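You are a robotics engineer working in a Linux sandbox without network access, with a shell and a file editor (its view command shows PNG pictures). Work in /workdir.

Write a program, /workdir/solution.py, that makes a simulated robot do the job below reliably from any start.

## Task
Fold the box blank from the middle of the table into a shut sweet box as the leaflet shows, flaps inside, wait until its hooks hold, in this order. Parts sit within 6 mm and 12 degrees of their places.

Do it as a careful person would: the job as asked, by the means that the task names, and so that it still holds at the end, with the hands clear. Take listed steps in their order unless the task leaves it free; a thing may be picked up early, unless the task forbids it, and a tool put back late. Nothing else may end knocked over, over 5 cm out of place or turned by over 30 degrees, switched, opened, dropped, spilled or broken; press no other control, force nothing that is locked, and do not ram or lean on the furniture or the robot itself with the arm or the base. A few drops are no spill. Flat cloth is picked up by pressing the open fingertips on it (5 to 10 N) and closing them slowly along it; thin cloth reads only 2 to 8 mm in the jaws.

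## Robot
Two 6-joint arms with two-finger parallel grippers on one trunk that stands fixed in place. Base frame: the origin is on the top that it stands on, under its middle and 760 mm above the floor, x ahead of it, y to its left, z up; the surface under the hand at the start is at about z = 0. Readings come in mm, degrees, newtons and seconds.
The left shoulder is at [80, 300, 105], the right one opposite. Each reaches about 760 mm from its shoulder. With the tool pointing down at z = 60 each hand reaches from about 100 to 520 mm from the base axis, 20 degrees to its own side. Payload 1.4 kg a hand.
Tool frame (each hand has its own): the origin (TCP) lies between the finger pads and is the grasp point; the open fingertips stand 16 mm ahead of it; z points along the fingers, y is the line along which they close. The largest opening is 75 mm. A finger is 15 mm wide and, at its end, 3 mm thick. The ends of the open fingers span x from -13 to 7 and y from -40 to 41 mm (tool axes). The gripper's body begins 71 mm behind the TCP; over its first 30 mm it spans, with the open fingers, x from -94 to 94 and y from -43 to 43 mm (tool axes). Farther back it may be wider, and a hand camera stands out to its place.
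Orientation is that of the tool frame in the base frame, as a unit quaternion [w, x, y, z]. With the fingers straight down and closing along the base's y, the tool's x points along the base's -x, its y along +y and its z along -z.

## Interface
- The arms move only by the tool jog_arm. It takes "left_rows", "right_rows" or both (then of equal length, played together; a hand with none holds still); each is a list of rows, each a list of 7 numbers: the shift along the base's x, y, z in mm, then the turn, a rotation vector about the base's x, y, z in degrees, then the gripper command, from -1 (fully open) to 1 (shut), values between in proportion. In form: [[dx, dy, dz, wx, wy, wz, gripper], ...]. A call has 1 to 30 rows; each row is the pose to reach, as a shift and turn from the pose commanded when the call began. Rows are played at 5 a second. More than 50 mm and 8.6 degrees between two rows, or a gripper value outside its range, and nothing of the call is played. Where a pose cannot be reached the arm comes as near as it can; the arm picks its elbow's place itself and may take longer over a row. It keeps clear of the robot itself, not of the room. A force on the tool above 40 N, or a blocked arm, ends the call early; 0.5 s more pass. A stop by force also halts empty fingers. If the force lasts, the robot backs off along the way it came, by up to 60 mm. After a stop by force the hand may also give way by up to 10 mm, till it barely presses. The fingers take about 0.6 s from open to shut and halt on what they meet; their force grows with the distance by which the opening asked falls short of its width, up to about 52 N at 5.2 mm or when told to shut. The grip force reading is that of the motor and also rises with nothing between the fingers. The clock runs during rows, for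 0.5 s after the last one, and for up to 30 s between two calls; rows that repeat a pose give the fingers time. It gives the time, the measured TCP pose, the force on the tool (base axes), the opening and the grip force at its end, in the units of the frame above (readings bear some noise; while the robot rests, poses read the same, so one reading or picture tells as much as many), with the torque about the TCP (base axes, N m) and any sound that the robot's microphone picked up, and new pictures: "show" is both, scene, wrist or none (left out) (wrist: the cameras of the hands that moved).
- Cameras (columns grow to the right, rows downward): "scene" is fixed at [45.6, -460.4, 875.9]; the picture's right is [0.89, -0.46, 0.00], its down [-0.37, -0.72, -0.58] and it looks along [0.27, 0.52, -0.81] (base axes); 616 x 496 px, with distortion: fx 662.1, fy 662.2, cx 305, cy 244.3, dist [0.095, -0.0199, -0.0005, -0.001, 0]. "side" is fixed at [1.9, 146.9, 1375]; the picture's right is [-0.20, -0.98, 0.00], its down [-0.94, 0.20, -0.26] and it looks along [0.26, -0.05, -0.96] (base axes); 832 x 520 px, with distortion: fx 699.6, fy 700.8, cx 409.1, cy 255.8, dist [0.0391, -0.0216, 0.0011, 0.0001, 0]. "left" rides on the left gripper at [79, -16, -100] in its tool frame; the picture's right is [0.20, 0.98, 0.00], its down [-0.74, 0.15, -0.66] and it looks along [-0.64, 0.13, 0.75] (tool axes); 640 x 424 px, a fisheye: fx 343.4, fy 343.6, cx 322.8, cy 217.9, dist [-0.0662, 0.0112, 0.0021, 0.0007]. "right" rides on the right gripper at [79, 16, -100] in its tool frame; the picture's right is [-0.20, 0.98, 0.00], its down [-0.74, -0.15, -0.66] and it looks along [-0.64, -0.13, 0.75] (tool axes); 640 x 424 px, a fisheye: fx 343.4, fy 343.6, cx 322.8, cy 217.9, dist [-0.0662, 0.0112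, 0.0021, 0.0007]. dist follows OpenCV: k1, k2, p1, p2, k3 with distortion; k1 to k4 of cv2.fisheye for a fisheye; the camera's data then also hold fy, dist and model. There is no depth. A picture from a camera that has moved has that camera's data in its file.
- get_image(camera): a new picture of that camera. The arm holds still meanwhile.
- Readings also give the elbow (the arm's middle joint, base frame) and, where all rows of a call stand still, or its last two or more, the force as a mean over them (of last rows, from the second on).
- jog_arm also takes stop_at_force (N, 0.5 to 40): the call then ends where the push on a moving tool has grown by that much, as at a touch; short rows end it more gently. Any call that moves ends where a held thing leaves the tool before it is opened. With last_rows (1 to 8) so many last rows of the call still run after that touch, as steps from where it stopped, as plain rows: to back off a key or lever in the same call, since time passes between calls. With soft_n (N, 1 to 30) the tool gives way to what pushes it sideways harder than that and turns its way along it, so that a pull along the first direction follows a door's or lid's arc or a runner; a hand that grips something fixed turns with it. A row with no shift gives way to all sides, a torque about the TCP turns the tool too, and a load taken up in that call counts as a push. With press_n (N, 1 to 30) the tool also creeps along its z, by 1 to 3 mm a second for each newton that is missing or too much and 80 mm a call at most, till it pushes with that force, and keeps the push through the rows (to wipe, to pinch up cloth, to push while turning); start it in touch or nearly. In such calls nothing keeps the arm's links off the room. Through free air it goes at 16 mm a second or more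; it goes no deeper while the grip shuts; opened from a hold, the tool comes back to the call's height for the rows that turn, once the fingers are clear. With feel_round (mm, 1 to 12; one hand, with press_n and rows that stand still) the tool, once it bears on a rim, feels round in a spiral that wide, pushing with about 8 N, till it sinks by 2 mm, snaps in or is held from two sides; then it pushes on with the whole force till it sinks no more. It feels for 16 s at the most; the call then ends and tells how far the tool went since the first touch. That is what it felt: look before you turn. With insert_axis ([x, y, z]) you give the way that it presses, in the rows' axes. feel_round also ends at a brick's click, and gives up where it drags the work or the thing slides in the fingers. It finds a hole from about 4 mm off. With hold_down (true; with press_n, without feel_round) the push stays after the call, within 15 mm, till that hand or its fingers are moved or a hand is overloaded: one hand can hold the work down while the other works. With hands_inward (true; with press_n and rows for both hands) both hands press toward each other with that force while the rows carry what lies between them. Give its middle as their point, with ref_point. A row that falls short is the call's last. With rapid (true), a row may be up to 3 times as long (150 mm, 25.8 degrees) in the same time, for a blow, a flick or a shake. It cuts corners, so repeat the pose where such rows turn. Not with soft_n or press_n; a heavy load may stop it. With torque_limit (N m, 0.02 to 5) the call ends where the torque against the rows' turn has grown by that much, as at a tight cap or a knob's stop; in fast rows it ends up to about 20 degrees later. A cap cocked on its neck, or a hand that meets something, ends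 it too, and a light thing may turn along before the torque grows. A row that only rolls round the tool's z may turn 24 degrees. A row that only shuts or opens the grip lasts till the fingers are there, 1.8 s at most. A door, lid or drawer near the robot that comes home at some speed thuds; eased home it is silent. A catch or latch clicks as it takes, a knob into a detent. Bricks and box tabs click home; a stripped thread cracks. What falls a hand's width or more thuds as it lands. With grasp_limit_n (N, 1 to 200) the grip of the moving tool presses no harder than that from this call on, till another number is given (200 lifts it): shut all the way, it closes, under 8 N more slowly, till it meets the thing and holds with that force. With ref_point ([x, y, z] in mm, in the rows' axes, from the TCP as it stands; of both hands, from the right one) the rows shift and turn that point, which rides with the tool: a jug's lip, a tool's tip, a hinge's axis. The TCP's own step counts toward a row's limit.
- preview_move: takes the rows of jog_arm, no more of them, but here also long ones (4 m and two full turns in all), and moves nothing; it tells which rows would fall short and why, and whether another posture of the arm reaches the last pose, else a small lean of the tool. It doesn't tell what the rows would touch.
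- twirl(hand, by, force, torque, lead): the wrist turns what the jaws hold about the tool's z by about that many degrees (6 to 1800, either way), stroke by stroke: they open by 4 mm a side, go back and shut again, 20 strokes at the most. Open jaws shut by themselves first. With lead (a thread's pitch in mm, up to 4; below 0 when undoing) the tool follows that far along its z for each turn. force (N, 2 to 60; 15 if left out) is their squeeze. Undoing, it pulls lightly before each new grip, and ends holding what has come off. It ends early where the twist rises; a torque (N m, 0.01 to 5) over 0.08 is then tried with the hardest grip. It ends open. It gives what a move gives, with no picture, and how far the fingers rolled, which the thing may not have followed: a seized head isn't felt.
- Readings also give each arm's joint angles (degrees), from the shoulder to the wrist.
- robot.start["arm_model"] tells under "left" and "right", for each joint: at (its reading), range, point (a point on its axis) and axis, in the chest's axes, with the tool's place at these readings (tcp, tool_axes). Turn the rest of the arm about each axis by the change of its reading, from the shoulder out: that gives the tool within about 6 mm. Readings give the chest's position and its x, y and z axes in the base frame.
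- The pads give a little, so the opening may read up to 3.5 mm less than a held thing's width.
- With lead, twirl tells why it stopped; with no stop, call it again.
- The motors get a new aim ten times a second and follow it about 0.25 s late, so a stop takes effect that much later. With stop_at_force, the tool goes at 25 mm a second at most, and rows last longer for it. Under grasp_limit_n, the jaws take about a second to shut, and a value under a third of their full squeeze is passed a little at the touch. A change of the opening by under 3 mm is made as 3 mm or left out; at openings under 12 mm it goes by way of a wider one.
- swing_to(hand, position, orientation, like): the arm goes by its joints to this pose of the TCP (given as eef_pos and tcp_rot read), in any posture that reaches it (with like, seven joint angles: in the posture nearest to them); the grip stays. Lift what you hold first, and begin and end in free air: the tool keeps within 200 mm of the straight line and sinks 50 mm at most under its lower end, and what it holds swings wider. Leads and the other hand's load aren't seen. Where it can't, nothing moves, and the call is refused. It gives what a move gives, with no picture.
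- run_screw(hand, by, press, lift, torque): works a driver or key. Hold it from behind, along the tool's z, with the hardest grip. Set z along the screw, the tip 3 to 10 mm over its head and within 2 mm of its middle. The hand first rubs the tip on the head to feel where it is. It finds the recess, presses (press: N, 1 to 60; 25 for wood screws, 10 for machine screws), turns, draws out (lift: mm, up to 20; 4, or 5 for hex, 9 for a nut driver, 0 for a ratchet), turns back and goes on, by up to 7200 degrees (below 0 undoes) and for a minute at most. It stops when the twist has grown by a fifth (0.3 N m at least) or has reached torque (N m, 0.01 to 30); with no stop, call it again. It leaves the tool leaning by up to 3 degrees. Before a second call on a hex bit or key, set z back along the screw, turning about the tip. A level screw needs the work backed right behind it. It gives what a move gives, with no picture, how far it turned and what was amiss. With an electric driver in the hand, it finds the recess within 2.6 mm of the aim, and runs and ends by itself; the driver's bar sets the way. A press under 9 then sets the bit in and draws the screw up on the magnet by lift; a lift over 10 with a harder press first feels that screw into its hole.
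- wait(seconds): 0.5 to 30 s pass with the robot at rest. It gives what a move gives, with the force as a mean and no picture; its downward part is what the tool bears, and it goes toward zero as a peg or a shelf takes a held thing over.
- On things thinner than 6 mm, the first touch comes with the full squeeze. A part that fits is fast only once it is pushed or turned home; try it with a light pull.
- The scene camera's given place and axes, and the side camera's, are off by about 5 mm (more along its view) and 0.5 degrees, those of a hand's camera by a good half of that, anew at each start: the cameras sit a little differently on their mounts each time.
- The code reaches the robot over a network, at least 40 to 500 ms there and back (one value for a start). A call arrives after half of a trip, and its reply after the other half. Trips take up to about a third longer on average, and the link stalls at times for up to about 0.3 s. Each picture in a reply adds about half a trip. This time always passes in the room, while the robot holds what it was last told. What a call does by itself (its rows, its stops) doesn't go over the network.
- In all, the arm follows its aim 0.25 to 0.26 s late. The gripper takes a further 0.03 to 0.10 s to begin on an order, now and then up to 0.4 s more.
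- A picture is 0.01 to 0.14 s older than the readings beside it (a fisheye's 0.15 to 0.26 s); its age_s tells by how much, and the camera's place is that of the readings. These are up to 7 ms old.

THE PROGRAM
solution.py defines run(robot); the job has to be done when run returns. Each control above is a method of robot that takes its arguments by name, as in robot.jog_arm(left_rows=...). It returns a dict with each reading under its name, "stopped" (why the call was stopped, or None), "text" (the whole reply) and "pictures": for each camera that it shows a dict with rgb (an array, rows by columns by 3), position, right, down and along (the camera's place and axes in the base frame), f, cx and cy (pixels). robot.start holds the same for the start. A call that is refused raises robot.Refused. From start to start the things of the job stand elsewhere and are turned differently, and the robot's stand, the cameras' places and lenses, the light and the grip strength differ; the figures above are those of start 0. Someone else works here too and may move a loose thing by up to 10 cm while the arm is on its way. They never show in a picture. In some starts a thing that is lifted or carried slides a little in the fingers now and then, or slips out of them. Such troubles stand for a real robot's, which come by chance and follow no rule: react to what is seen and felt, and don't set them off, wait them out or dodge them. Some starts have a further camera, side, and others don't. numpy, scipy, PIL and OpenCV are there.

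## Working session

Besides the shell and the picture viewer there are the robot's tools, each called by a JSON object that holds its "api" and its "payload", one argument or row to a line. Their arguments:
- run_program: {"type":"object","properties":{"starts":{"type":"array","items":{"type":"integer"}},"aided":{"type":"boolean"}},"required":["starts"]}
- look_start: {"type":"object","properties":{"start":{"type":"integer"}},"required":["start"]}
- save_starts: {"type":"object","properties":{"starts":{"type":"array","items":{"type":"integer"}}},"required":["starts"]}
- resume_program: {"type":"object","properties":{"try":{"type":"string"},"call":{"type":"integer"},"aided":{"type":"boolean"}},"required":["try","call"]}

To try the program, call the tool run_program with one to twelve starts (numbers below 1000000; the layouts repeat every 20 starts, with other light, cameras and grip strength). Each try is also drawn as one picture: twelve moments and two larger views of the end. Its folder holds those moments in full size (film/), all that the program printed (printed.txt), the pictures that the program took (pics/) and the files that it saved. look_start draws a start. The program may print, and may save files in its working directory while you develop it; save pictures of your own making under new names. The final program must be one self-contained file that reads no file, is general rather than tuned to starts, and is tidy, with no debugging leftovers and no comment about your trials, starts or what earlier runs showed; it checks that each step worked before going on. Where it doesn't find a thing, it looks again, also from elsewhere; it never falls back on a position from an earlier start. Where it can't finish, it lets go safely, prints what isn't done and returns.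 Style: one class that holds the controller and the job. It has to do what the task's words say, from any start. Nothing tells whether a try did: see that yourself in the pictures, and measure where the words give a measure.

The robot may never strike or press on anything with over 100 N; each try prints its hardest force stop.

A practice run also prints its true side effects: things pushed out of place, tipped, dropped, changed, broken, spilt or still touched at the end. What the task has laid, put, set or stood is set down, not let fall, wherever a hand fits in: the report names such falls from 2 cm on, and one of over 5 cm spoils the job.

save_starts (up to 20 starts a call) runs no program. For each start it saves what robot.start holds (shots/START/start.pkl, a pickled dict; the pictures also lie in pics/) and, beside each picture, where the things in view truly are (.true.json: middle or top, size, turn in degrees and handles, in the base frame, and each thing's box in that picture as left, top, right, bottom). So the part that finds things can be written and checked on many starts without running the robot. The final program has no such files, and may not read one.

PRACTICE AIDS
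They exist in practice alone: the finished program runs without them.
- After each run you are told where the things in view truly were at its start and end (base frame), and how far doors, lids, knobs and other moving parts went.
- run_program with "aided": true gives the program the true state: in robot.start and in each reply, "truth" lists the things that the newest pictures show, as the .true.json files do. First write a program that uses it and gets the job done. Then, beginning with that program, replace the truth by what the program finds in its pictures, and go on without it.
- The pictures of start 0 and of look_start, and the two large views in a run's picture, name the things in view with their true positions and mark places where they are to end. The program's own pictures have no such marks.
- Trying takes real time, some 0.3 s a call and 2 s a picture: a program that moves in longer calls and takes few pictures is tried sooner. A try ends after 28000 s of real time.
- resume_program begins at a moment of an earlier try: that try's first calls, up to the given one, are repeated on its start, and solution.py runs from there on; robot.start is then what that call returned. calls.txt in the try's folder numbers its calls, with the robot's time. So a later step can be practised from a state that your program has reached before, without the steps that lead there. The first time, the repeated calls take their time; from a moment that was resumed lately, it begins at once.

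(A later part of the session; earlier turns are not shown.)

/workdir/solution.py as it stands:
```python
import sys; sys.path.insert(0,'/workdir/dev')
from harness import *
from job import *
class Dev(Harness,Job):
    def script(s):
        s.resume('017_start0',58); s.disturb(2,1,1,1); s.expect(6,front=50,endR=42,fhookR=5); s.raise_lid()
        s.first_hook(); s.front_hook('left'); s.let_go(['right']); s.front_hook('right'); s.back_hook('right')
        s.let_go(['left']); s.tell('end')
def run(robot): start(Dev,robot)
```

```bash
cd /workdir; cat dev/job.py; cat dev/harness.py; cat tmp/dry.py
```

```text
from core import *
HOME=np.array([-90.,268.,0.])
def tool(tip,z,x):
    z=unit(z); y=unit(np.cross(z,x)); return frame(np.column_stack([np.cross(y,z),y,z]),tip)
def back_off(T,d): return T@frame(p=[0,0,-d])
def raised(T,d): return frame(p=[0,0,d])@T
class Job(BoxFolder):
    def flat(self): return frame(rot([0,0,self.x[2]]),[*self.x[3:5],0])
    def at(self,hand,tip,z,x,width):
        m=np.array([SIDE[hand],1,1])
        return self.flat()@tool(m*tip,m*z,m*x),width
    def panel(self,name,**angles):
        A=self.x[ANGLES].copy()
        for n,a in angles.items(): A[PANEL[n]]=a
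        return panel_frames(raised(self.flat(),CARD_Z),A)[PANEL[name]]
    def park(self,hand):
        return tool([280,-SIDE[hand]*250,150],[.2,0,-1],[-1,0,0]),OPEN
    def find(self):
        if self.dry:
            self.x[2:5]=getattr(self,'dry0',(9,290,-10)); self.x[ANGLES]=A0; return
        self.x[3:5]=310,0
        v=self.make_view('scene',self.now['pictures']['scene'])
        s=self.search(v,220,range(-180,180,6)); self.x[2:5]=s[1:]; self.P[[2,3,4],[2,3,4]]=[25,144,144]
    def viewpoint(self,hand,target,heading,lean,distance,roll=0):
        z=rot([0,0,heading])@[sin(lean),0,-cos(lean)]
        T=tool([0,0,0],z,rot([0,0,heading])@[-cos(lean),0,-sin(lean)])@frame(rot([0,0,roll]))
        T[:3,3]=target-carry(T,np.array([79,0,-116])+distance*unit([-.55,0,.83]))
        return T,OPEN
    def survey(self,first=False):
        c=carry(self.box,[0,60 if first else 20,0])
        for k,(head,lean,dist) in enumerate(((40,10,310),(85,5,280))):
            self.travel({h:self.viewpoint(h,c+[0,-SIDE[h]*60,0],SIDE[h]*head,lean,dist) for h in HANDS})
            self.look(*HANDS,anywhere=k==0 and first)
    def take(self,grips,extra=10,width=28,shut=0):
        """grips: {hand:(panel,G)}"""
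        def poses():
            return {h:self.panel(n,**{n:self.angle(n)+extra})@G for h,(n,G) in grips.items()}
        self.travel({h:(raised(back_off(T,45),35),OPEN) for h,T in poses().items()})
        self.look(*grips)
        self.move({h:[(back_off(T,35),width),(T,width)] for h,T in poses().items()},speed=14)
        self.move({h:[(T,shut)] for h,T in poses().items()},hold=2)
        self.expect(2,**{n:self.angle(n)+extra for n,_ in grips.values()})
    def swing(self,grips,to,**o):
        if not isinstance(to,dict): to={n:to for n,_ in grips.values()}
        start={n:self.angle(n) for n in to}; N=1+int(max(abs(to[n]-start[n]) for n in to)/12)
        self.move({h:[(self.panel(n,**{k:start[k]+f*(to[k]-start[k]) for k in to})@G,0) for f in np.arange(1,N+1)/N] for h,(n,G) in grips.items()},turn=7,**o)
        self.expect(2,**to)
    def side_grip(self,hand,lean=5,v=172):
        s=SIDE[hand]; return 'side'+END[hand],tool([s*107,v,0],[-s*cos(lean),-sin(lean),0],[0,-1,0])
    def finger(self,hand,tip,heading,dip,roll=0,width=0):
        """heading 0: along -u (inward); positive turns toward the front"""
        z=np.array([-cos(dip)*cos(heading),-cos(dip)*sin(heading),-sin(dip)]); x=unit(np.cross([0,0,1],z))
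        x=x*cos(roll)+np.cross(z,x)*sin(roll)*(1 if np.cross(z,x)[2]<0 else -1)
        return self.at(hand,np.array(tip,float),z,x,width)
    def let_go(self,hands,width=24,back=45,up=35):
        P={h:self.aimed(h) for h in hands}
        self.move({h:[(T,width),(T,width),(T,width),(back_off(T,back),width),(raised(back_off(T,back),up),OPEN)] for h,T in P.items()},speed=18)
    def place(self):
        for _ in range(4):
            d=HOME-self.x[2:5]; d[0]=(d[0]+180)%360-180
            if abs(d[0])<4 and np.hypot(*d[1:])<12: return
            middle=np.array([0,68,0.]); c0=carry(self.flat(),middle); c1=carry(frame(rot([0,0,HOME[0]]),[*HOME[1:],0]),middle)
            n=int(max(abs(d[0])/6,np.linalg.norm(c1-c0)/15))+2
            moves=[frame(p=(c1-c0)*[f**(1+abs(d[0])/50),f,0])@turn_about(c0,[0,0,d[0]*f]) for f in np.linspace(0,1,n)]
            best=None
            for hand,(sx,lean) in itertools.product(HANDS,((1,45),(1,25),(1,0),(-1,0))):
                s=SIDE[hand]; G=tool([0,-80,0],[-s*sin(lean),cos(lean),0],[s*sx,0,0])
                low=self.panel('front',front=self.angle('front')+8)@G; T=raised(self.panel('front',front=68)@G,3)
                room=lambda M:min(self.room(hand,self.solve(hand,M@x)) for x in (T,low,raised(back_off(low,45),35)))
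                k=-1; worst=99
                while k<n-1:
                    r=room(moves[k+1])
                    if r<5: break
                    k+=1; worst=min(worst,r)
                if best is None or k+worst/100>best[0]: best=k+worst/100,k,hand,G
            _,k,hand,G=best; grips={hand:('front',G)}
            self.note('place',hand,k,n,G[:3,0],G[:3,2])
            self.travel({OTHER[hand]:self.park(OTHER[hand])})
            rest=self.angle('front'); B0=self.flat()
            self.take(grips,8,24); self.swing(grips,68)
            T=self.aimed(hand); goal=moves[k]@B0; fix=B0@inv(self.flat())
            self.move({hand:[(raised(M@frame(rot(rotvec(fix[:3,:3])*f),fix[:3,3]*f)@T,3),0) for M,f in zip(moves[:k+1],np.linspace(0,1,k+1))]},speed=25,turn=8)
            self.x[2:5]=rotvec(goal[:3,:3])[2],*goal[:2,3]
            self.swing(grips,rest); self.let_go([hand]); self.disturb(5,3); self.expect(4,front=rest)
            self.look(hand); self.tell('placed')
    def end_grip(self,hand,lean=0,v=0):
        s=SIDE[hand]; return 'end'+END[hand],tool([s*116,v,0],[-s*cos(lean),sin(lean),0],[0,-1,0])
    def front_grip(self,hand,lean=45,u=35):
        s=SIDE[hand]; return 'front',tool([s*u,-80,0],[-s*sin(lean),cos(lean),0],[s,0,0])
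    def end_walls(self):
        grips={h:self.end_grip(h) for h in HANDS}
        self.take(grips,11); self.tell('ends taken')
        self.swing(grips,92); self.tell('ends up'); self.shot('scene')
        self.swing(grips,52); self.let_go(HANDS); self.disturb(3,2); self.expect(6,endL=47,endR=47)
        self.look(*HANDS); self.tell('ends done')
    def straddle(self,hand,p1,p2,z,lean=52):
        m=np.array([SIDE[hand],1,1]); a,b=np.r_[p1,z]*m,np.r_[p2,z]*m; y=unit(a-b)
        out=np.cross(y,[0,0,1])*SIDE[hand]
        T=tool((a+b)/2,-out*sin(lean)-[0,0,cos(lean)],out)@frame(p=[3,0,0])
        return self.flat()@T,np.linalg.norm(a-b)
    def fold_walls(s):
        g={'left':s.end_grip('left',38,-22),'right':s.end_grip('right')}
        s.take(g,11); s.swing(g,91); s.tell('ends up')
        r={'right':g['right']}; s.swing(r,52); s.let_go(['right']); s.disturb(2,1,1,1); s.expect(6,endR=45)
        r={'right':s.front_grip('right')}
        s.take(r,8,24); s.swing(r,91); s.tell('front up'); s.swing(r,55); s.let_go(['right']); s.disturb(2,1,1,1); s.expect(6,front=50,endR=42,fhookR=5)
        s.raise_lid()
    def raise_lid(s):
        r={'right':s.side_grip('right',-18,150)}
        s.take(r,11); s.tell('side'); s.swing(r,dict(back=45,sideR=35)); s.tell('half')
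        s.regrip()
    def regrip(s):
        r={'right':s.side_grip('right',20,150)}; T=s.panel('sideR')@r['right'][1]
        s.move({'right':[(s.aimed('right'),4)]},hold=1); s.move({'right':[(T,4)]},turn=7); s.tell('forked'); s.move({'right':[(T,0)]},hold=2)
        s.swing(r,dict(back=92,sideR=22,lid=-9)); s.tell('back up')
        s.move({'right':[(raised(s.aimed('right'),-4),0)]}); s.tell('pressed')
    def first_hook(s):
        h='left'; P=lambda v,z,w,lean=52,u=89.5:s.at(h,np.array([u,v,z]),np.array([0,sin(lean),-cos(lean)]),np.array([0,-1.,0]),w)
        s.move({h:[(s.aimed(h),12),P(-15,30,64,45,93),P(35,25,64,u=93)]},speed=8); s.tell('open')
        s.move({h:[P(35,25,0)]},speed=12,hold=2); s.tell('shut')
        s.let_go(['right'],back=35,up=20); s.move({h:[P(35,25,20),P(-10,62,20),P(-35,80,20,u=140)]},speed=12)
        s.disturb(3,2); s.expect(3,back=90,endL=90,bhookL=89); s.expect(6,lid=-5,bhookR=3,sideR=27,endR=40)
        s.look(*HANDS); s.tell('hook 1')
    def front_hook(s,h):
        e=END[h]; S=lambda *a,**k:s.straddle(h,*a,**k); g={OTHER[h]:s.front_grip(OTHER[h])}; a0=s.angle('end'+e)
        s.travel({h:S([145,-4],[160,-68],70)})
        s.take(g,8 if s.angle('front')<80 else 0,24); s.swing(g,90); s.disturb(2,1,1,1); s.expect(8,**{'fhook'+e:5 if a0<80 else s.angle('fhook'+e)})
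        s.look(h); s.tell('front held')
        s.move({h:[S([137,-4],[152,-68],21)]})
        s.move({h:[S([89+49*cos(a)+2,-4],[104+49*cos(a)+2,-68],1+49*sin(a)-15) for a in (45,60,75,90)]},speed=6); s.tell('end up'); s.expect(3,**{'end'+e:90})
        s.move({h:[S([90,-6],p2,34) for p2 in ([102,-55],[99,-45],[95,-36],[91,-30],[87,-27])]},speed=3); s.tell('wiped')
        s.move({h:[S([100,-6],[100,-27],34),S([140,-6],[150,-45],60)]},speed=6); s.expect(3,**{'fhook'+e:90}); s.disturb(2,1,1,1); s.look(h); s.tell('off')
    def back_hook(s,h):
        F=lambda a,d=22,z=14,off=0:s.finger(h,[90.3+d*cos(a)+off*sin(a),54-d*sin(a)+7+off*cos(a),z],0,30)
        T,_=F(0,off=8)
        s.travel({h:(raised(back_off(T,45),20),0)}); s.look(h)
        s.move({h:[(back_off(T,35),0),(T,0)]})
        s.move({h:[F(a) for a in (0,20,40,60,75,90)]+[F(90,off=-4)]},speed=4); s.tell('back wiped'); s.snap('wiped')
        s.move({h:[F(90,off=10),(raised(back_off(F(90,off=10)[0],40),20),0)]},speed=8); s.expect(3,**{'bhook'+END[h]:90}); s.disturb(2,1,1,1); s.look(h); s.tell('off')
from viz import A0
import os,sys,time,copy
from viz import *
from scipy.spatial import ConvexHull
def cyl(a,b,r,n=10):
    a,b=np.array(a,float),np.array(b,float); d=unit(b-a); e=unit(np.cross(d,[.3,.5,.8])); f=np.cross(d,e)
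    ring=[r*(e*cos(t)+f*sin(t)) for t in np.arange(n)*360/n]; return np.vstack([a+ring,b+ring])
def parts(j,hand,q,w):
    T,P,A=j.true_chain(hand,q); out=[('f' if i<6 else 'rack',carry(T,h)) for i,h in enumerate(hand_hulls(w))]
    y=-18 if hand=='left' else 18
    out.append(('motor',carry(T,cyl([-44,0,-116],[-44,0,-200],32))))
    out.append(('cam',carry(T,np.array([89,y,-127])+19*BALL)))
    out.append(('stalk',carry(T,cyl([-12,0,-135],[89,y,-127],8,6))))
    out.append(('w5',cyl(P[4]+A[4]*15,P[4]-A[4]*70,34)))
    out.append(('w4',np.vstack([cyl(P[3]-A[3]*38,P[3]+A[3]*38,34),cyl(P[4]+A[4]*15,P[4]-A[4]*40,30)])))
    out.append(('fore',cyl(P[2],P[3],38))); out.append(('upper',cyl(P[1],P[2],36)))
    return out
def surf(H):
    f=np.linspace(0,1,6)[:,None,None]; s=ConvexHull(H).simplices; e=np.vstack([s[:,:2],s[:,1:],s[:,::2]])
    return (f*H[e[:,0]]+(1-f)*H[e[:,1]]).reshape(-1,3)
def sdist(H,X):
    eq=ConvexHull(H).equations; return (X@eq[:,:3].T+eq[:,3]).max(1).min()
def panel_pts():
    out=[]
    for i,P in enumerate(OUTLINE):
        g=np.mgrid[P[:,0].min():P[:,0].max():5,P[:,1].min():P[:,1].max():5].reshape(2,-1).T
        g=g[[cv2.pointPolygonTest(P.astype(np.float32),tuple(map(float,x)),False)>=0 for x in g]]
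        out.append(np.vstack([np.c_[g,np.zeros(len(g))],EDGE_PLACE[EDGE_PANEL==i]]))
    return out
PP=panel_pts()
POLE=cyl([0,0,0],[0,0,900],27); FOOT=cyl([0,0,0],[0,0,100],52)
PILE=np.array(list(itertools.product((230,530),(222,500),(-10,55))),float)
def clear(j,cfg,box=True,lim=12):
    """cfg {hand:(q,w)} -> {pair: distance} under lim"""
    out={}; H={h:parts(j,h,*cfg[h]) for h in HANDS}
    def put(k,d):
        if d<lim: out[k]=min(out.get(k,1e9),d)
    near=lambda a,b:np.maximum(a.min(0)-b.max(0),b.min(0)-a.max(0)).max()<lim
    F=panel_frames(j.box,j.x[ANGLES]); X=[carry(f,p) for f,p in zip(F,PP)]
    for h in HANDS:
        for n,a in H[h]:
            if n!='upper': put(f'{h[0]}.{n}/table',a[:,2].min())
            low=a[a[:,2]<260]
            if len(low): put(f'{h[0]}.{n}/FAR',520-low[:,0].max())
            if near(a,PILE): put(f'{h[0]}.{n}/PILE',sdist(PILE,surf(a)))
            for o in (POLE,FOOT):
                if near(a,o): put(f'{h[0]}.{n}/pole',sdist(o,surf(a)))
            if n in('f','rack','cam','motor'):
                for nm,o in (('base',cyl([60,300*(1 if h=='left' else -1),0],[60,300*(1 if h=='left' else -1),140],48)),H[h][-1]):
                    if near(a,o): put(f'{h[0]}.{n}/{nm}',sdist(o,surf(a)))
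            if box:
                for name,x in zip(PANELS,X):
                    if near(a,x): put(f'{h[0]}.{n}/{name}',sdist(a,x))
    for n,a in H['left']:
        for m,b in H['right']:
            if near(a,b): put(f'l.{n}/r.{m}',min(sdist(a,surf(b)),sdist(b,surf(a))))
    return out
def sketch(j,cfg=None,eye=(-1,-.5,.7),size=480,sc=1.1,text='',at=None):
    cfg=cfg or {h:(j.aim[h],j.width[h]) for h in HANDS}
    d=-unit(eye); r=unit(np.cross(d,[0,0,1])); dn=np.cross(d,r); R=np.array([r,dn,d]); c=carry(j.box,[0,0,80] if at is None else at)
    tris=[]
    for F,P,n in zip(panel_frames(j.box,j.x[ANGLES]),OUTLINE,PANELS):
        X=carry(F,np.c_[P,np.zeros(len(P))]); tris.append((X,(120,170,210) if n[:-1] not in('fhook','bhook','corner') else (90,140,230),True))
    for h in HANDS:
        for n,a in parts(j,h,*cfg[h]):
            hull=ConvexHull(a)
            for s,e in zip(hull.simplices,hull.equations):
                if e[:3]@d<0: tris.append((a[s],(200,120,90) if h=='left' else (110,180,110),False))
    im=np.full((size,size,3),245,np.uint8); Z=np.full((size,size),1e9); yy,xx=np.mgrid[:size,:size]
    for X,col,edge in tris:
        Y=(X-c)@R.T*sc; p=Y[:,:2]+size/2; n=np.linalg.svd(Y-Y.mean(0))[2][2]
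        if abs(n[2])<.02: continue
        m=np.zeros((size,size),np.uint8); cv2.fillPoly(m,[p.round().astype(np.int32)],1)
        if edge: cv2.polylines(m,[p.round().astype(np.int32)],True,2)
        z=Y[0,2]-((xx-p[0,0])*n[0]+(yy-p[0,1])*n[1])/n[2]; k=(m>0)&(z<Z); Z[k]=z[k]
        im[k]=np.array(col)*(.55+.45*abs(n@unit([.3,.5,.8]))); im[k&(m==2)]=30
    cv2.putText(im,text,(4,16),0,.5,(0,0,200),1); return im
def truth_state(r):
    T=[t for t in r.get('truth',[]) if -290<t['centre'][1]<270 and t['centre'][0]<515]
    b=[t for t in T if t['name']=='box blank']; out={TRUE[t['name']]:t['now'] for t in T if t['name'] in TRUE}
    return (b[0] if b else None),out
class DryRobot:
    Refused=RuntimeError
    def __init__(s): s.start=Fake(0).start
class Harness:
    dry=False; n=0; verbose=True; frames=None
    def say(s,*a):
        t=' '.join(str(x) for x in a)
        if s.dry: print(t)
        else: open('full.txt','a').write(t+'\n')
    def note(s,*a):
        print(*a)
        if not s.dry: s.say('==',*a)
    def save(s):
        if not s.dry:
            os.makedirs('st',exist_ok=True)
            pickle.dump({k:v for k,v in s.__dict__.items() if k not in('robot','views','now')}|{'now':{k:v for k,v in s.now.items() if k!='pictures'},'views':[]},open(f'st/{s.n}.pkl','wb'))
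    def resume(s,run,n):
        s.__dict__.update(pickle.load(open(f'/workdir/runs/{run}/st/{n}.pkl','rb')))
        s.views=[]
    def call(s,tool,**a):
        if s.dry: return
        s.save()
        r=super().call(tool,**a); s.n+=1
        if 'truth' in r:
            b,t=truth_state(r); s.tr=getattr(s,'tr',{})|t; s.fresh=t
            if b: s.tb=b
        if tool=='get_image': return r
        for l in r['text'].split('\n'):
            if l and not (l.startswith(('t:','left_','right_','chest')) or 'joints allow' in l): s.say('    >',l[:250])
        if r['stopped']: s.note(f'#{s.n} STOPPED',r['stopped'][:200])
        return r
    def tell(s,tag=''):
        if s.dry: return
        b=getattr(s,'tb',None); old=s.__dict__.setdefault('told',{}); new={k:v for k,v in getattr(s,'fresh',{}).items() if abs(v-old.get(k,999))>=2}; old.update(new)
        s.note(f"#{s.n} t={s.now['t']:.0f} {tag}",'%d %d %d y%d t%d'%(*b['centre'],round((b['yaw']+270)%360-180),b['tilt']) if b else '',' '.join(f'{k}={v:.0f}' for k,v in new.items()),' '.join(h[7:] for h in s.heard[getattr(s,'nh',0):] if 'thud' not in h))
        s.nh=len(s.heard)
    def play(s,steps,hold=0,**o):
        if s.dry:
            N=max(map(len,steps.values())); worst={}
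            for i in sorted({*range(0,N,2),N-1}):
                cfg={h:steps[h][min(i,len(steps[h])-1)] if h in steps else (s.aim[h],s.width[h]) for h in HANDS}
                for k,d in clear(s,cfg,box=s.boxcheck).items(): worst[k]=min(worst.get(k,99),d)
            for h in steps: s.aim[h],s.width[h]=steps[h][-1]
            mg=min(np.minimum(q-s.model[h]['range'][:,0],s.model[h]['range'][:,1]-q).min() for h in steps for q,_ in steps[h])
            s.time=getattr(s,'time',0)+(N+hold)*.2+.8
            print(f'  {sys._getframe(2).f_code.co_name}:{sys._getframe(2).f_lineno} {"".join(h[0] for h in steps)} rows {N} margin {mg:.0f}',' '.join(f'{k}={d:.0f}' for k,d in sorted(worst.items(),key=lambda x:x[1])[:9]))
            return True
        ok=super().play(steps,hold,**o)
        t=f"#{s.n} t={s.now['t']} {sys._getframe(2).f_code.co_name}:{sys._getframe(2).f_lineno}"
        for h in steps:
            E=inv(s.box)@s.pose(h); A=inv(s.box)@s.aimed(h)
            t+=f" | {h[0]} at {E[:3,3]} err {E[:3,3]-A[:3,3]} {rotvec(E[:3,:3]@A[:3,:3].T)} F {np.array(s.now[h+'_force'])@s.box[:3,:3]} w {s.now[h+'_width']}"
        s.say(t)
        if getattr(s,'fresh',None): s.say('      T:',s.tb['centre'] if hasattr(s,'tb') else '',' '.join(f'{k}={v:.0f}' for k,v in s.fresh.items()))
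        return ok
    boxcheck=True
    def look(s,*c,**k):
        if s.dry: s.snap('look'); s.time=getattr(s,'time',0)+1.5; return .9
        t=time.time(); q=super().look(*c,**k); os.makedirs('ov',exist_ok=True)
        for v in s.views[-len(c):]: cv2.imwrite(f"ov/{s.n:03d}_{v['name']}.jpg",overlay(v,1,f'{q:.2f}'))
        sd=np.sqrt(np.diag(s.P))[ANGLES]
        s.say(f'#{s.n} look {c} share {q:.2f} pose',s.x[POSE],'true',getattr(s,'tb',{}).get('centre'),' '.join(f"{n}={s.angle(n):.0f}"+(f"({s.tr[n]:.0f})" if n in getattr(s,'fresh',{}) else '')+('?' if sd[i]>3 else '') for i,n in enumerate(PANELS) if i),f'{time.time()-t:.1f}s')
        return q
    def snap(s,text=''):
        if s.dry:
            if s.frames is not None: s.frames.append((text,copy.deepcopy({k:getattr(s,k) for k in('x','aim','width')})))
    def shot(s,*cams):
        if s.dry: return s.snap('shot')
        os.makedirs('ov',exist_ok=True)
        for c in cams: cv2.imwrite(f'ov/{s.n+1:03d}_{c}.jpg',s.call('get_image',camera=c)['pictures'][c]['rgb'][...,::-1])
    def pose(s,h): return s.aimed(h) if s.dry else super().pose(h)

def start(cls,robot):
    if 'arm_model' not in robot.start:
        j=cls(DryRobot()); j.robot=robot
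    else: j=cls(robot)
    try: j.script()
    except Halt as e: j.note('HALT',e)
    j.save()
import sys; sys.path.insert(0,'dev'); sys.path.insert(0,'.')
from harness import *
import solution
j=solution.Dev(DryRobot()); j.dry=True; j.frames=[]
try: j.script()
except Halt as e: print('HALT',e); j.snap('halt')
print('time',j.time)
sel=[int(a) for a in sys.argv[1].split(',')] if len(sys.argv)>1 else []
eyes=eval(sys.argv[2]) if len(sys.argv)>2 else [(-1,-.5,.7)]
ims=[]
for i in sel:
    t,st=j.frames[i]; j.__dict__.update(st)
    for e in eyes: ims.append(sketch(j,eye=e,text=f'{i} {t}'))
print([f'{i}:{t}' for i,(t,_) in enumerate(j.frames)])
if ims: sheet(ims,min(3,len(ims)),1)
```

```bash
cd /workdir; sed -n 362,428p dev/core.py
```

```text
    @staticmethod
    def edge_scores(view, T, reach, wanted=True):
        """For the edge points in sight: how much the picture looks like such an edge, across it."""
        cam, R = view['cam'], T[EDGE_PANEL, :3, :3]
        X = np.einsum('nij,nj->ni', R, EDGE_PLACE) + T[EDGE_PANEL, :3, 3]
        p = project(cam, X)
        along = project(cam, X + np.einsum('nij,nj->ni', R, EDGE_TANGENT)) - p
        inward = project(cam, X + np.einsum('nij,nj->ni', R, EDGE_INWARD)) - p
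        scale, far = np.linalg.norm(along, axis=1) + 1e-9, np.linalg.norm(X, axis=1)
        along /= scale[:, None]
        n = along[:, ::-1] * [-1, 1]
        n *= np.where((inward * n).sum(1) < 0, 1, -1)[:, None]
        k = np.flatnonzero(wanted & (X[:, 2] > 0.3 * far) & (scale > 0.25)
                           & (sample(view['free'], p[:, None], cv2.INTER_NEAREST)[:, 0] > 0))
        k = k[first_hit(T, X[k]) > 1 - 2.5 / far[k]]
        if len(k) < 2:
            return None
        X, p, n, along, scale, kind = X[k], p[k], n[k], along[k], scale[k], EDGE_KIND[k]
        within, beyond, farther = np.isfinite(first_hit(T, rays(cam, np.vstack(
            [p + n * o for o in (-3, 2.5, min(reach, 6) + 1)])))).reshape(3, -1)
        outline = within & ~beyond & ~farther & (kind != SLIT)
        fold = ~within & beyond & farther & (kind == CREASE)
        across = np.arange(-reach - 3, reach + 3.5)
        grid = (p[:, None, None] + n[:, None, None] * across[None, :, None, None]
                + (along * np.clip(1.4 * scale, 1, 3.5)[:, None])[:, None, None] * np.linspace(-1, 1, 5)[:, None])

        def profile(image):
            a = sample(image, grid.reshape(len(k), -1, 2)).reshape(len(k), -1, 5).mean(2)
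            return {d: a[:, 3 + d:len(across) - 3 + d] for d in range(-3, 4)}

        c, light, free = profile(view['card']), profile(view['light']), profile(view['free'])
        step = (c[-1] + c[-2] - c[1] - c[2]) / 2
        ridge = light[0] - (light[-2] + light[2] + light[-3] + light[3]) / 4
        sharp = abs(light[-1] - light[1])
        on_card = (np.minimum(c[-3], c[3]) > 0.25) & (within & beyond)[:, None]
        inner = np.choose(kind[:, None], [np.maximum(1.5 * ridge - 0.5 * sharp, sharp) / 0.04,
                                          np.maximum(2.2 * ridge - 0.5 * sharp, 0.8 * sharp) / 0.03, -ridge / 0.03])
        score = np.select([outline[:, None], fold[:, None], on_card],
                          [step * (3.75 + 5 * np.minimum(sharp, 0.25)), -5 * step, inner])
        score = np.maximum(score, 0) * (np.minimum(free[-3], free[3]) > 0.9)
        return dict(k=k, X=X, p=p, n=n, scale=scale, outline=outline | fold, inner=within & beyond, score=score)

    def find_edges(self, view, T, reach):
        """Adds how far from its expected place each edge point is seen, and a weight."""
        m = self.edge_scores(view, T, reach)
        if m:
            S, across = m['score'], np.arange(-reach, reach + 0.5)
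            peak = np.zeros(S.shape, bool)
            peak[:, 1:-1] = (S[:, 1:-1] >= S[:, :-2]) & (S[:, 1:-1] > S[:, 2:])
            j = (np.minimum(S, 2.5 + 0.1 * S) * peak * np.exp(-(across / reach) ** 2)).argmax(1)
            i, j = np.arange(len(S)), np.clip(j, 1, len(across) - 2)
            a, b, c = S[i, j - 1], S[i, j], S[i, j + 1]
            m['offset'] = across[j] + np.clip(0.5 * (a - c) / np.minimum(a - 2 * b + c, -1e-6), -0.5, 0.5)
            m['weight'] = (np.where(m['outline'], 1, 0.7 if reach <= 6 else 0.25)
                           * (peak[i, j] & (b > 1)) * np.minimum(m['scale'], 1))
        return m

    def linearise(self, views, x, reach):
        """Rows d(offset)/d(state, each camera's own wobble), offsets and weights."""
        panels = panel_frames(self.box_frame(x), x[ANGLES])
        box = ([twist(e, x[3:6]) for e in np.eye(3)] + [shift(e) for e in np.eye(3)]
               + [twist(F[:3, :3] @ a, carry(F, p)) for F, a, p in zip(panels, AXIS, HINGE)])
        out = []
        for i, view in enumerate(views):
            C, motion = self.camera(view, x)
            pivot, own = carry(C, [0, 0, 130]), slice(STATE + 6 * i, STATE + 6 * i + 6)
            C = frame(p=x[own][3:]) @ turn_about(pivot, x[own][:3]) @ C
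```

```bash
cd /workdir; time python tmp/dry.py 2>&1 | tail -50
```

```text
  take:38 r rows 16 margin 21 l.f/endL=-0
  take:40 r rows 7 margin 43 l.f/endL=-0 r.f/table=1 r.w5/FAR=4 r.f/sideR=7
  take:41 r rows 2 margin 46 l.f/endL=-0 r.f/sideR=-0 r.w5/FAR=4 r.f/table=6
  swing:46 r rows 8 margin 17 l.f/endL=-0 r.f/sideR=1
  regrip:114 r rows 1 margin 17 l.f/endL=-0 r.f/sideR=2
  regrip:114 r rows 6 margin 23 l.f/endL=-0 r.f/sideR=2 r.rack/cornerR=6 r.f/cornerR=6
  regrip:114 r rows 1 margin 39 l.f/endL=-0 r.f/sideR=-0 r.f/cornerR=6 r.rack/cornerR=6
  swing:46 r rows 8 margin 29 l.f/endL=-0 r.f/sideR=2
  regrip:116 r rows 1 margin 28 r.f/sideR=-0 l.f/endL=-0 r.f/cornerR=7 r.rack/cornerR=7
  first_hook:119 l rows 12 margin 33 r.f/sideR=-0 l.f/sideL=6 l.f/endL=6 r.f/cornerR=7 r.rack/cornerR=7 l.rack/sideL=10 l.rack/cornerL=10 l.f/cornerL=11
  first_hook:120 l rows 3 margin 34 l.f/endL=-2 r.f/sideR=-0 l.rack/endL=1 l.f/sideL=5 l.f/bhookL=6 r.f/cornerR=7 r.rack/cornerR=7 l.rack/sideL=10 l.rack/cornerL=10
  let_go:57 r rows 7 margin 28 l.f/endL=-2 l.rack/endL=1 l.f/bhookL=7 r.f/cornerR=7 l.f/sideL=9 l.rack/sideL=10 l.rack/cornerL=10 l.f/cornerL=11 r.f/sideR=12
  first_hook:121 l rows 11 margin 34 l.f/bhookL=-0 l.f/cornerL=6 l.f/sideL=6 l.f/endL=7 l.rack/endL=8 l.rack/sideL=10 l.rack/cornerL=10
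  front_hook:126 l rows 37 margin 18 l.cam/PILE=2 l.f/sideL=10
  take:38 r rows 7 margin 20 l.cam/PILE=2
  take:40 r rows 6 margin 12 l.cam/PILE=2 r.f/front=5 r.f/table=12
  take:41 r rows 1 margin 12 r.f/front=-3 l.cam/PILE=2 r.rack/front=7
  swing:46 r rows 6 margin 15 r.f/front=-4 l.cam/PILE=2 r.rack/front=5
  front_hook:129 l rows 5 margin 21 l.cam/PILE=-32 l.stalk/PILE=-25 r.f/front=-0 r.rack/front=5 l.cam/table=8 l.rack/PILE=10
  front_hook:130 l rows 11 margin 26 l.cam/PILE=-32 l.stalk/PILE=-25 r.f/front=-0 l.f/endL=2 r.rack/front=5 l.cam/table=8
  front_hook:131 l rows 11 margin 24 l.cam/PILE=-31 l.stalk/PILE=-20 l.f/fhookL=-2 l.f/endL=-1 l.rack/cornerL=-0 r.f/front=-0 r.rack/front=5 l.f/front=10 l.rack/sideL=11
  front_hook:132 l rows 11 margin 21 l.cam/PILE=-22 l.stalk/PILE=-12 r.f/front=-0 l.rack/cornerL=3 l.f/endL=5 r.rack/front=5 l.f/fhookL=7
  let_go:57 r rows 8 margin 31 l.cam/PILE=-8 l.stalk/PILE=6 r.f/front=12 r.rack/front=12
  front_hook:126 r rows 4 margin 19 l.cam/PILE=-8 l.stalk/PILE=6
  take:38 l rows 4 margin 35 l.cam/PILE=7
  take:40 l rows 7 margin 31 l.f/front=12
  take:41 l rows 1 margin 31 l.f/front=-0 l.rack/front=5
  swing:46 l rows 1 margin 31 l.f/front=-0 l.rack/front=5
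  front_hook:129 r rows 5 margin 19 l.f/front=-0 l.rack/front=5 r.cam/table=8 r.f/endR=11
  front_hook:130 r rows 11 margin 25 r.f/endR=-1 l.f/front=-0 l.rack/front=5 r.cam/table=8
  front_hook:131 r rows 11 margin 25 r.f/fhookR=-1 r.f/endR=-1 l.f/front=-0 l.rack/front=5 r.f/front=10 r.rack/sideR=11
  front_hook:132 r rows 11 margin 19 l.f/front=-0 l.rack/front=5 r.f/endR=5
  back_hook:136 r rows 13 margin 26 l.f/front=-0 l.rack/front=5
  back_hook:137 r rows 6 margin 26 l.f/front=-0 l.rack/front=5 r.f/bhookR=9
  back_hook:138 r rows 13 margin 26 r.f/bhookR=-4 r.f/endR=-1 l.f/front=-0 l.rack/front=5 r.f/back=5 r.rack/bhookR=6 r.rack/sideR=8 r.f/sideR=9 r.f/floor=10
  back_hook:139 r rows 9 margin 26 r.f/bhookR=-3 l.f/front=-0 r.f/endR=3 l.rack/front=5 r.f/back=9
  let_go:57 l rows 8 margin 31 l.f/front=12
time 104.79999999999994
['0:look', '1:look', '2:look', '3:look', '4:look', '5:look', '6:look', '7:look', '8:look', '9:wiped', '10:look']
real	0m8.508s
user	0m8.498s
sys	0m0.088s
```

{"api": "resume_program", "payload": {
  "try": "runs/017_start0",
  "call": 58,
  "aided": true
}}

```text
start 0: the program ran to its end; ended at 236 s after 59 calls; force stops 0; side effects: none; picture: runs/019_start0/film.png
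truly, at the start (base frame, mm): box blank middle [290.0, -10.0, 1.0], turned -81.0 degrees; far front hook tab middle [426.0, 342.0, 26.0], turned to 20.0 degrees (shut 90.0, open 0.0); far lid corner tab middle [359.0, 224.0, 14.0], turned to 16.0 degrees (shut 90.0, open 0.0); far front hook tab middle [355.0, 400.0, 12.0], turned to -0.0 degrees (shut 90.0, open 0.0); far end wall middle [478.0, 396.0, 25.0], turned to 22.0 degrees (shut 90.0, open 0.0); front wall middle [342.0, 408.0, 20.0], turned to 13.0 degrees (shut 90.0, open 0.0); near lid corner tab middle [343.0, 399.0, 3.0], turned to 0.0 degrees (shut 90.0, open 0.0); near lid corner tab middle [334.0, 395.0, 2.0], turned to 0.0 degrees (shut 90.0, open 0.0); near lid corner tab middle [337.0, 410.0, 4.0], turned to 0.0 degrees (shut 90.0, open 0.0); mobile phone middle [311.0, -378.0, 5.0], turned -93.0 degrees; far lid side flap middle [367.0, 161.0, 11.0], turned to 33.9 degrees (shut 90.0, open 0.0); near lid corner tab middle [300.0, 392.0, 1.0], turned to 0.0 degrees (shut 90.0, open 0.0); tuck flap middle [256.0, 210.0, 9.0], turned to 34.0 degrees (shut 90.0, open 0.0); box blank middle [392.0, 468.0, 16.0], turned -130.0 degrees; near lid side flap middle [603.0, -261.0, 139.0], turned to 88.7 degrees (shut 90.0, open 0.0); front wall middle [322.0, 462.0, 14.0], turned to -0.0 degrees (shut 90.0, open 0.0)
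truly, at the end (base frame, mm): box blank middle [297.0, 26.0, 1.0], turned -167.0 degrees; far front hook tab middle [257.0, -93.0, 20.0], turned to 17.0 degrees (shut 90.0, open 0.0); far end wall middle [322.0, -78.0, 16.0], turned to 40.0 degrees (shut 90.0, open 0.0); near front hook tab middle [205.0, 115.0, 18.0], turned to 3.9 degrees (shut 90.0, open 0.0); front wall middle [227.0, 10.0, 18.0], turned to 44.9 degrees (shut 90.0, open 0.0); near end wall middle [273.0, 128.0, 19.0], turned to 49.8 degrees (shut 90.0, open 0.0); far back hook tab middle [397.0, -61.0, 3.0], turned to 4.8 degrees (shut 90.0, open 0.0); near back hook tab middle [348.0, 141.0, 17.0], turned to 60.0 degrees (shut 90.0, open 0.0); back wall middle [374.0, 45.0, 1.0], turned to 1.9 degrees (shut 90.0, open 0.0); far lid side flap middle [475.0, -38.0, 9.0], turned to 23.8 degrees (shut 90.0, open 0.0); mobile phone middle [311.0, -378.0, 5.0], turned -93.0 degrees; near lid side flap middle [427.0, 163.0, 10.0], turned to 27.5 degrees (shut 90.0, open 0.0); lid middle [450.0, 63.0, 1.0], turned to -2.8 degrees (shut 90.0, open 0.0); far lid side flap middle [558.0, -111.0, 137.0], turned to 88.7 degrees (shut 90.0, open 0.0); far lid corner tab middle [538.0, -22.0, 13.0], turned to 15.3 degrees (shut 90.0, open 0.0); near lid corner tab middle [488.0, 174.0, 19.0], turned to 40.2 degrees (shut 90.0, open 0.0)
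truly, parts that move: far front hook tab turns from 90 (shut) to 0 (open) degrees: 20 at the start, 20 to 20 on the way, 20 at the end; far lid corner tab turns from 90 (shut) to 0 (open) degrees: 16 at the start, 15.3 to 16 on the way, 15.3 at the end; far front hook tab turns from 90 (shut) to 0 (open) degrees: -0 at the start, -0 to -0 on the way, -0 at the end; far end wall turns from 90 (shut) to 0 (open) degrees: 22 at the start, 22 to 89.9 on the way, 40 at the end; front wall turns from 90 (shut) to 0 (open) degrees: 13 at the start, 13 to 13 on the way, 13 at the end; near lid corner tab turns from 90 (shut) to 0 (open) degrees: 0 at the start, 0 to 0 on the way, 0 at the end; near lid corner tab turns from 90 (shut) to 0 (open) degrees: 0 at the start, 0 to 0 on the way, 0 at the end; near lid corner tab turns from 90 (shut) to 0 (open) degrees: 0 at the start, 0 to 0 on the way, 0 at the end
#63 t=124 side 272 -3 1 y-90 t0 sideR=42 front=54 bhookL=59 tuck=31 
#64 t=127 half 271 -3 2 y-91 t1 sideR=34 back=46 
#66 t=130 forked 271 -2 5 y-90 t2 sideR=38 endL=94 back=38 
#68 t=134 back up 271 -2 5 y-90 t2 sideR=22 bhookR=4 endR=38 sideL=30 back=86 lid=-3 
#69 t=135 pressed 272 -1 4 y-90 t2  
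#70 t=138 open 271 -1 4 y-90 t2 bhookL=51 endL=85 
#71 t=140 shut 273 -2 4 y-90 t2 bhookL=91 endL=90 
#76 t=147 hook 1 260 -20 1 y-79 t0 endL=53 bhookL=63 sideR=25 back=2 
#86 t=176 front held 275 -29 8 y-90 t5 front=88 fhookL=4 endL=51 
#88 t=181 end up 275 -29 8 y-91 t4  
#89 t=184 wiped 282 -36 6 y-93 t4  
#92 t=188 off 277 -31 7 y-91 t4  
#102 t=204 front held 279 -36 1 y-90 t0 front=46 tuck=29 
#104 t=210 end up 294 -2 1 y-97 t0 fhookR=16 front=40 endR=33 
#105 t=213 wiped 302 28 1 y-77 t0 fhookR=24 
#108 t=218 off 302 27 1 y-77 t0 fhookR=17 bhookL=61 
#113 t=229 back wiped 302 27 1 y-77 t0 endR=40 
#116 t=233 off 302 27 1 y-77 t0 sideL=28 
#117 t=236 end 297 26 1 y-77 t0 front=45
```

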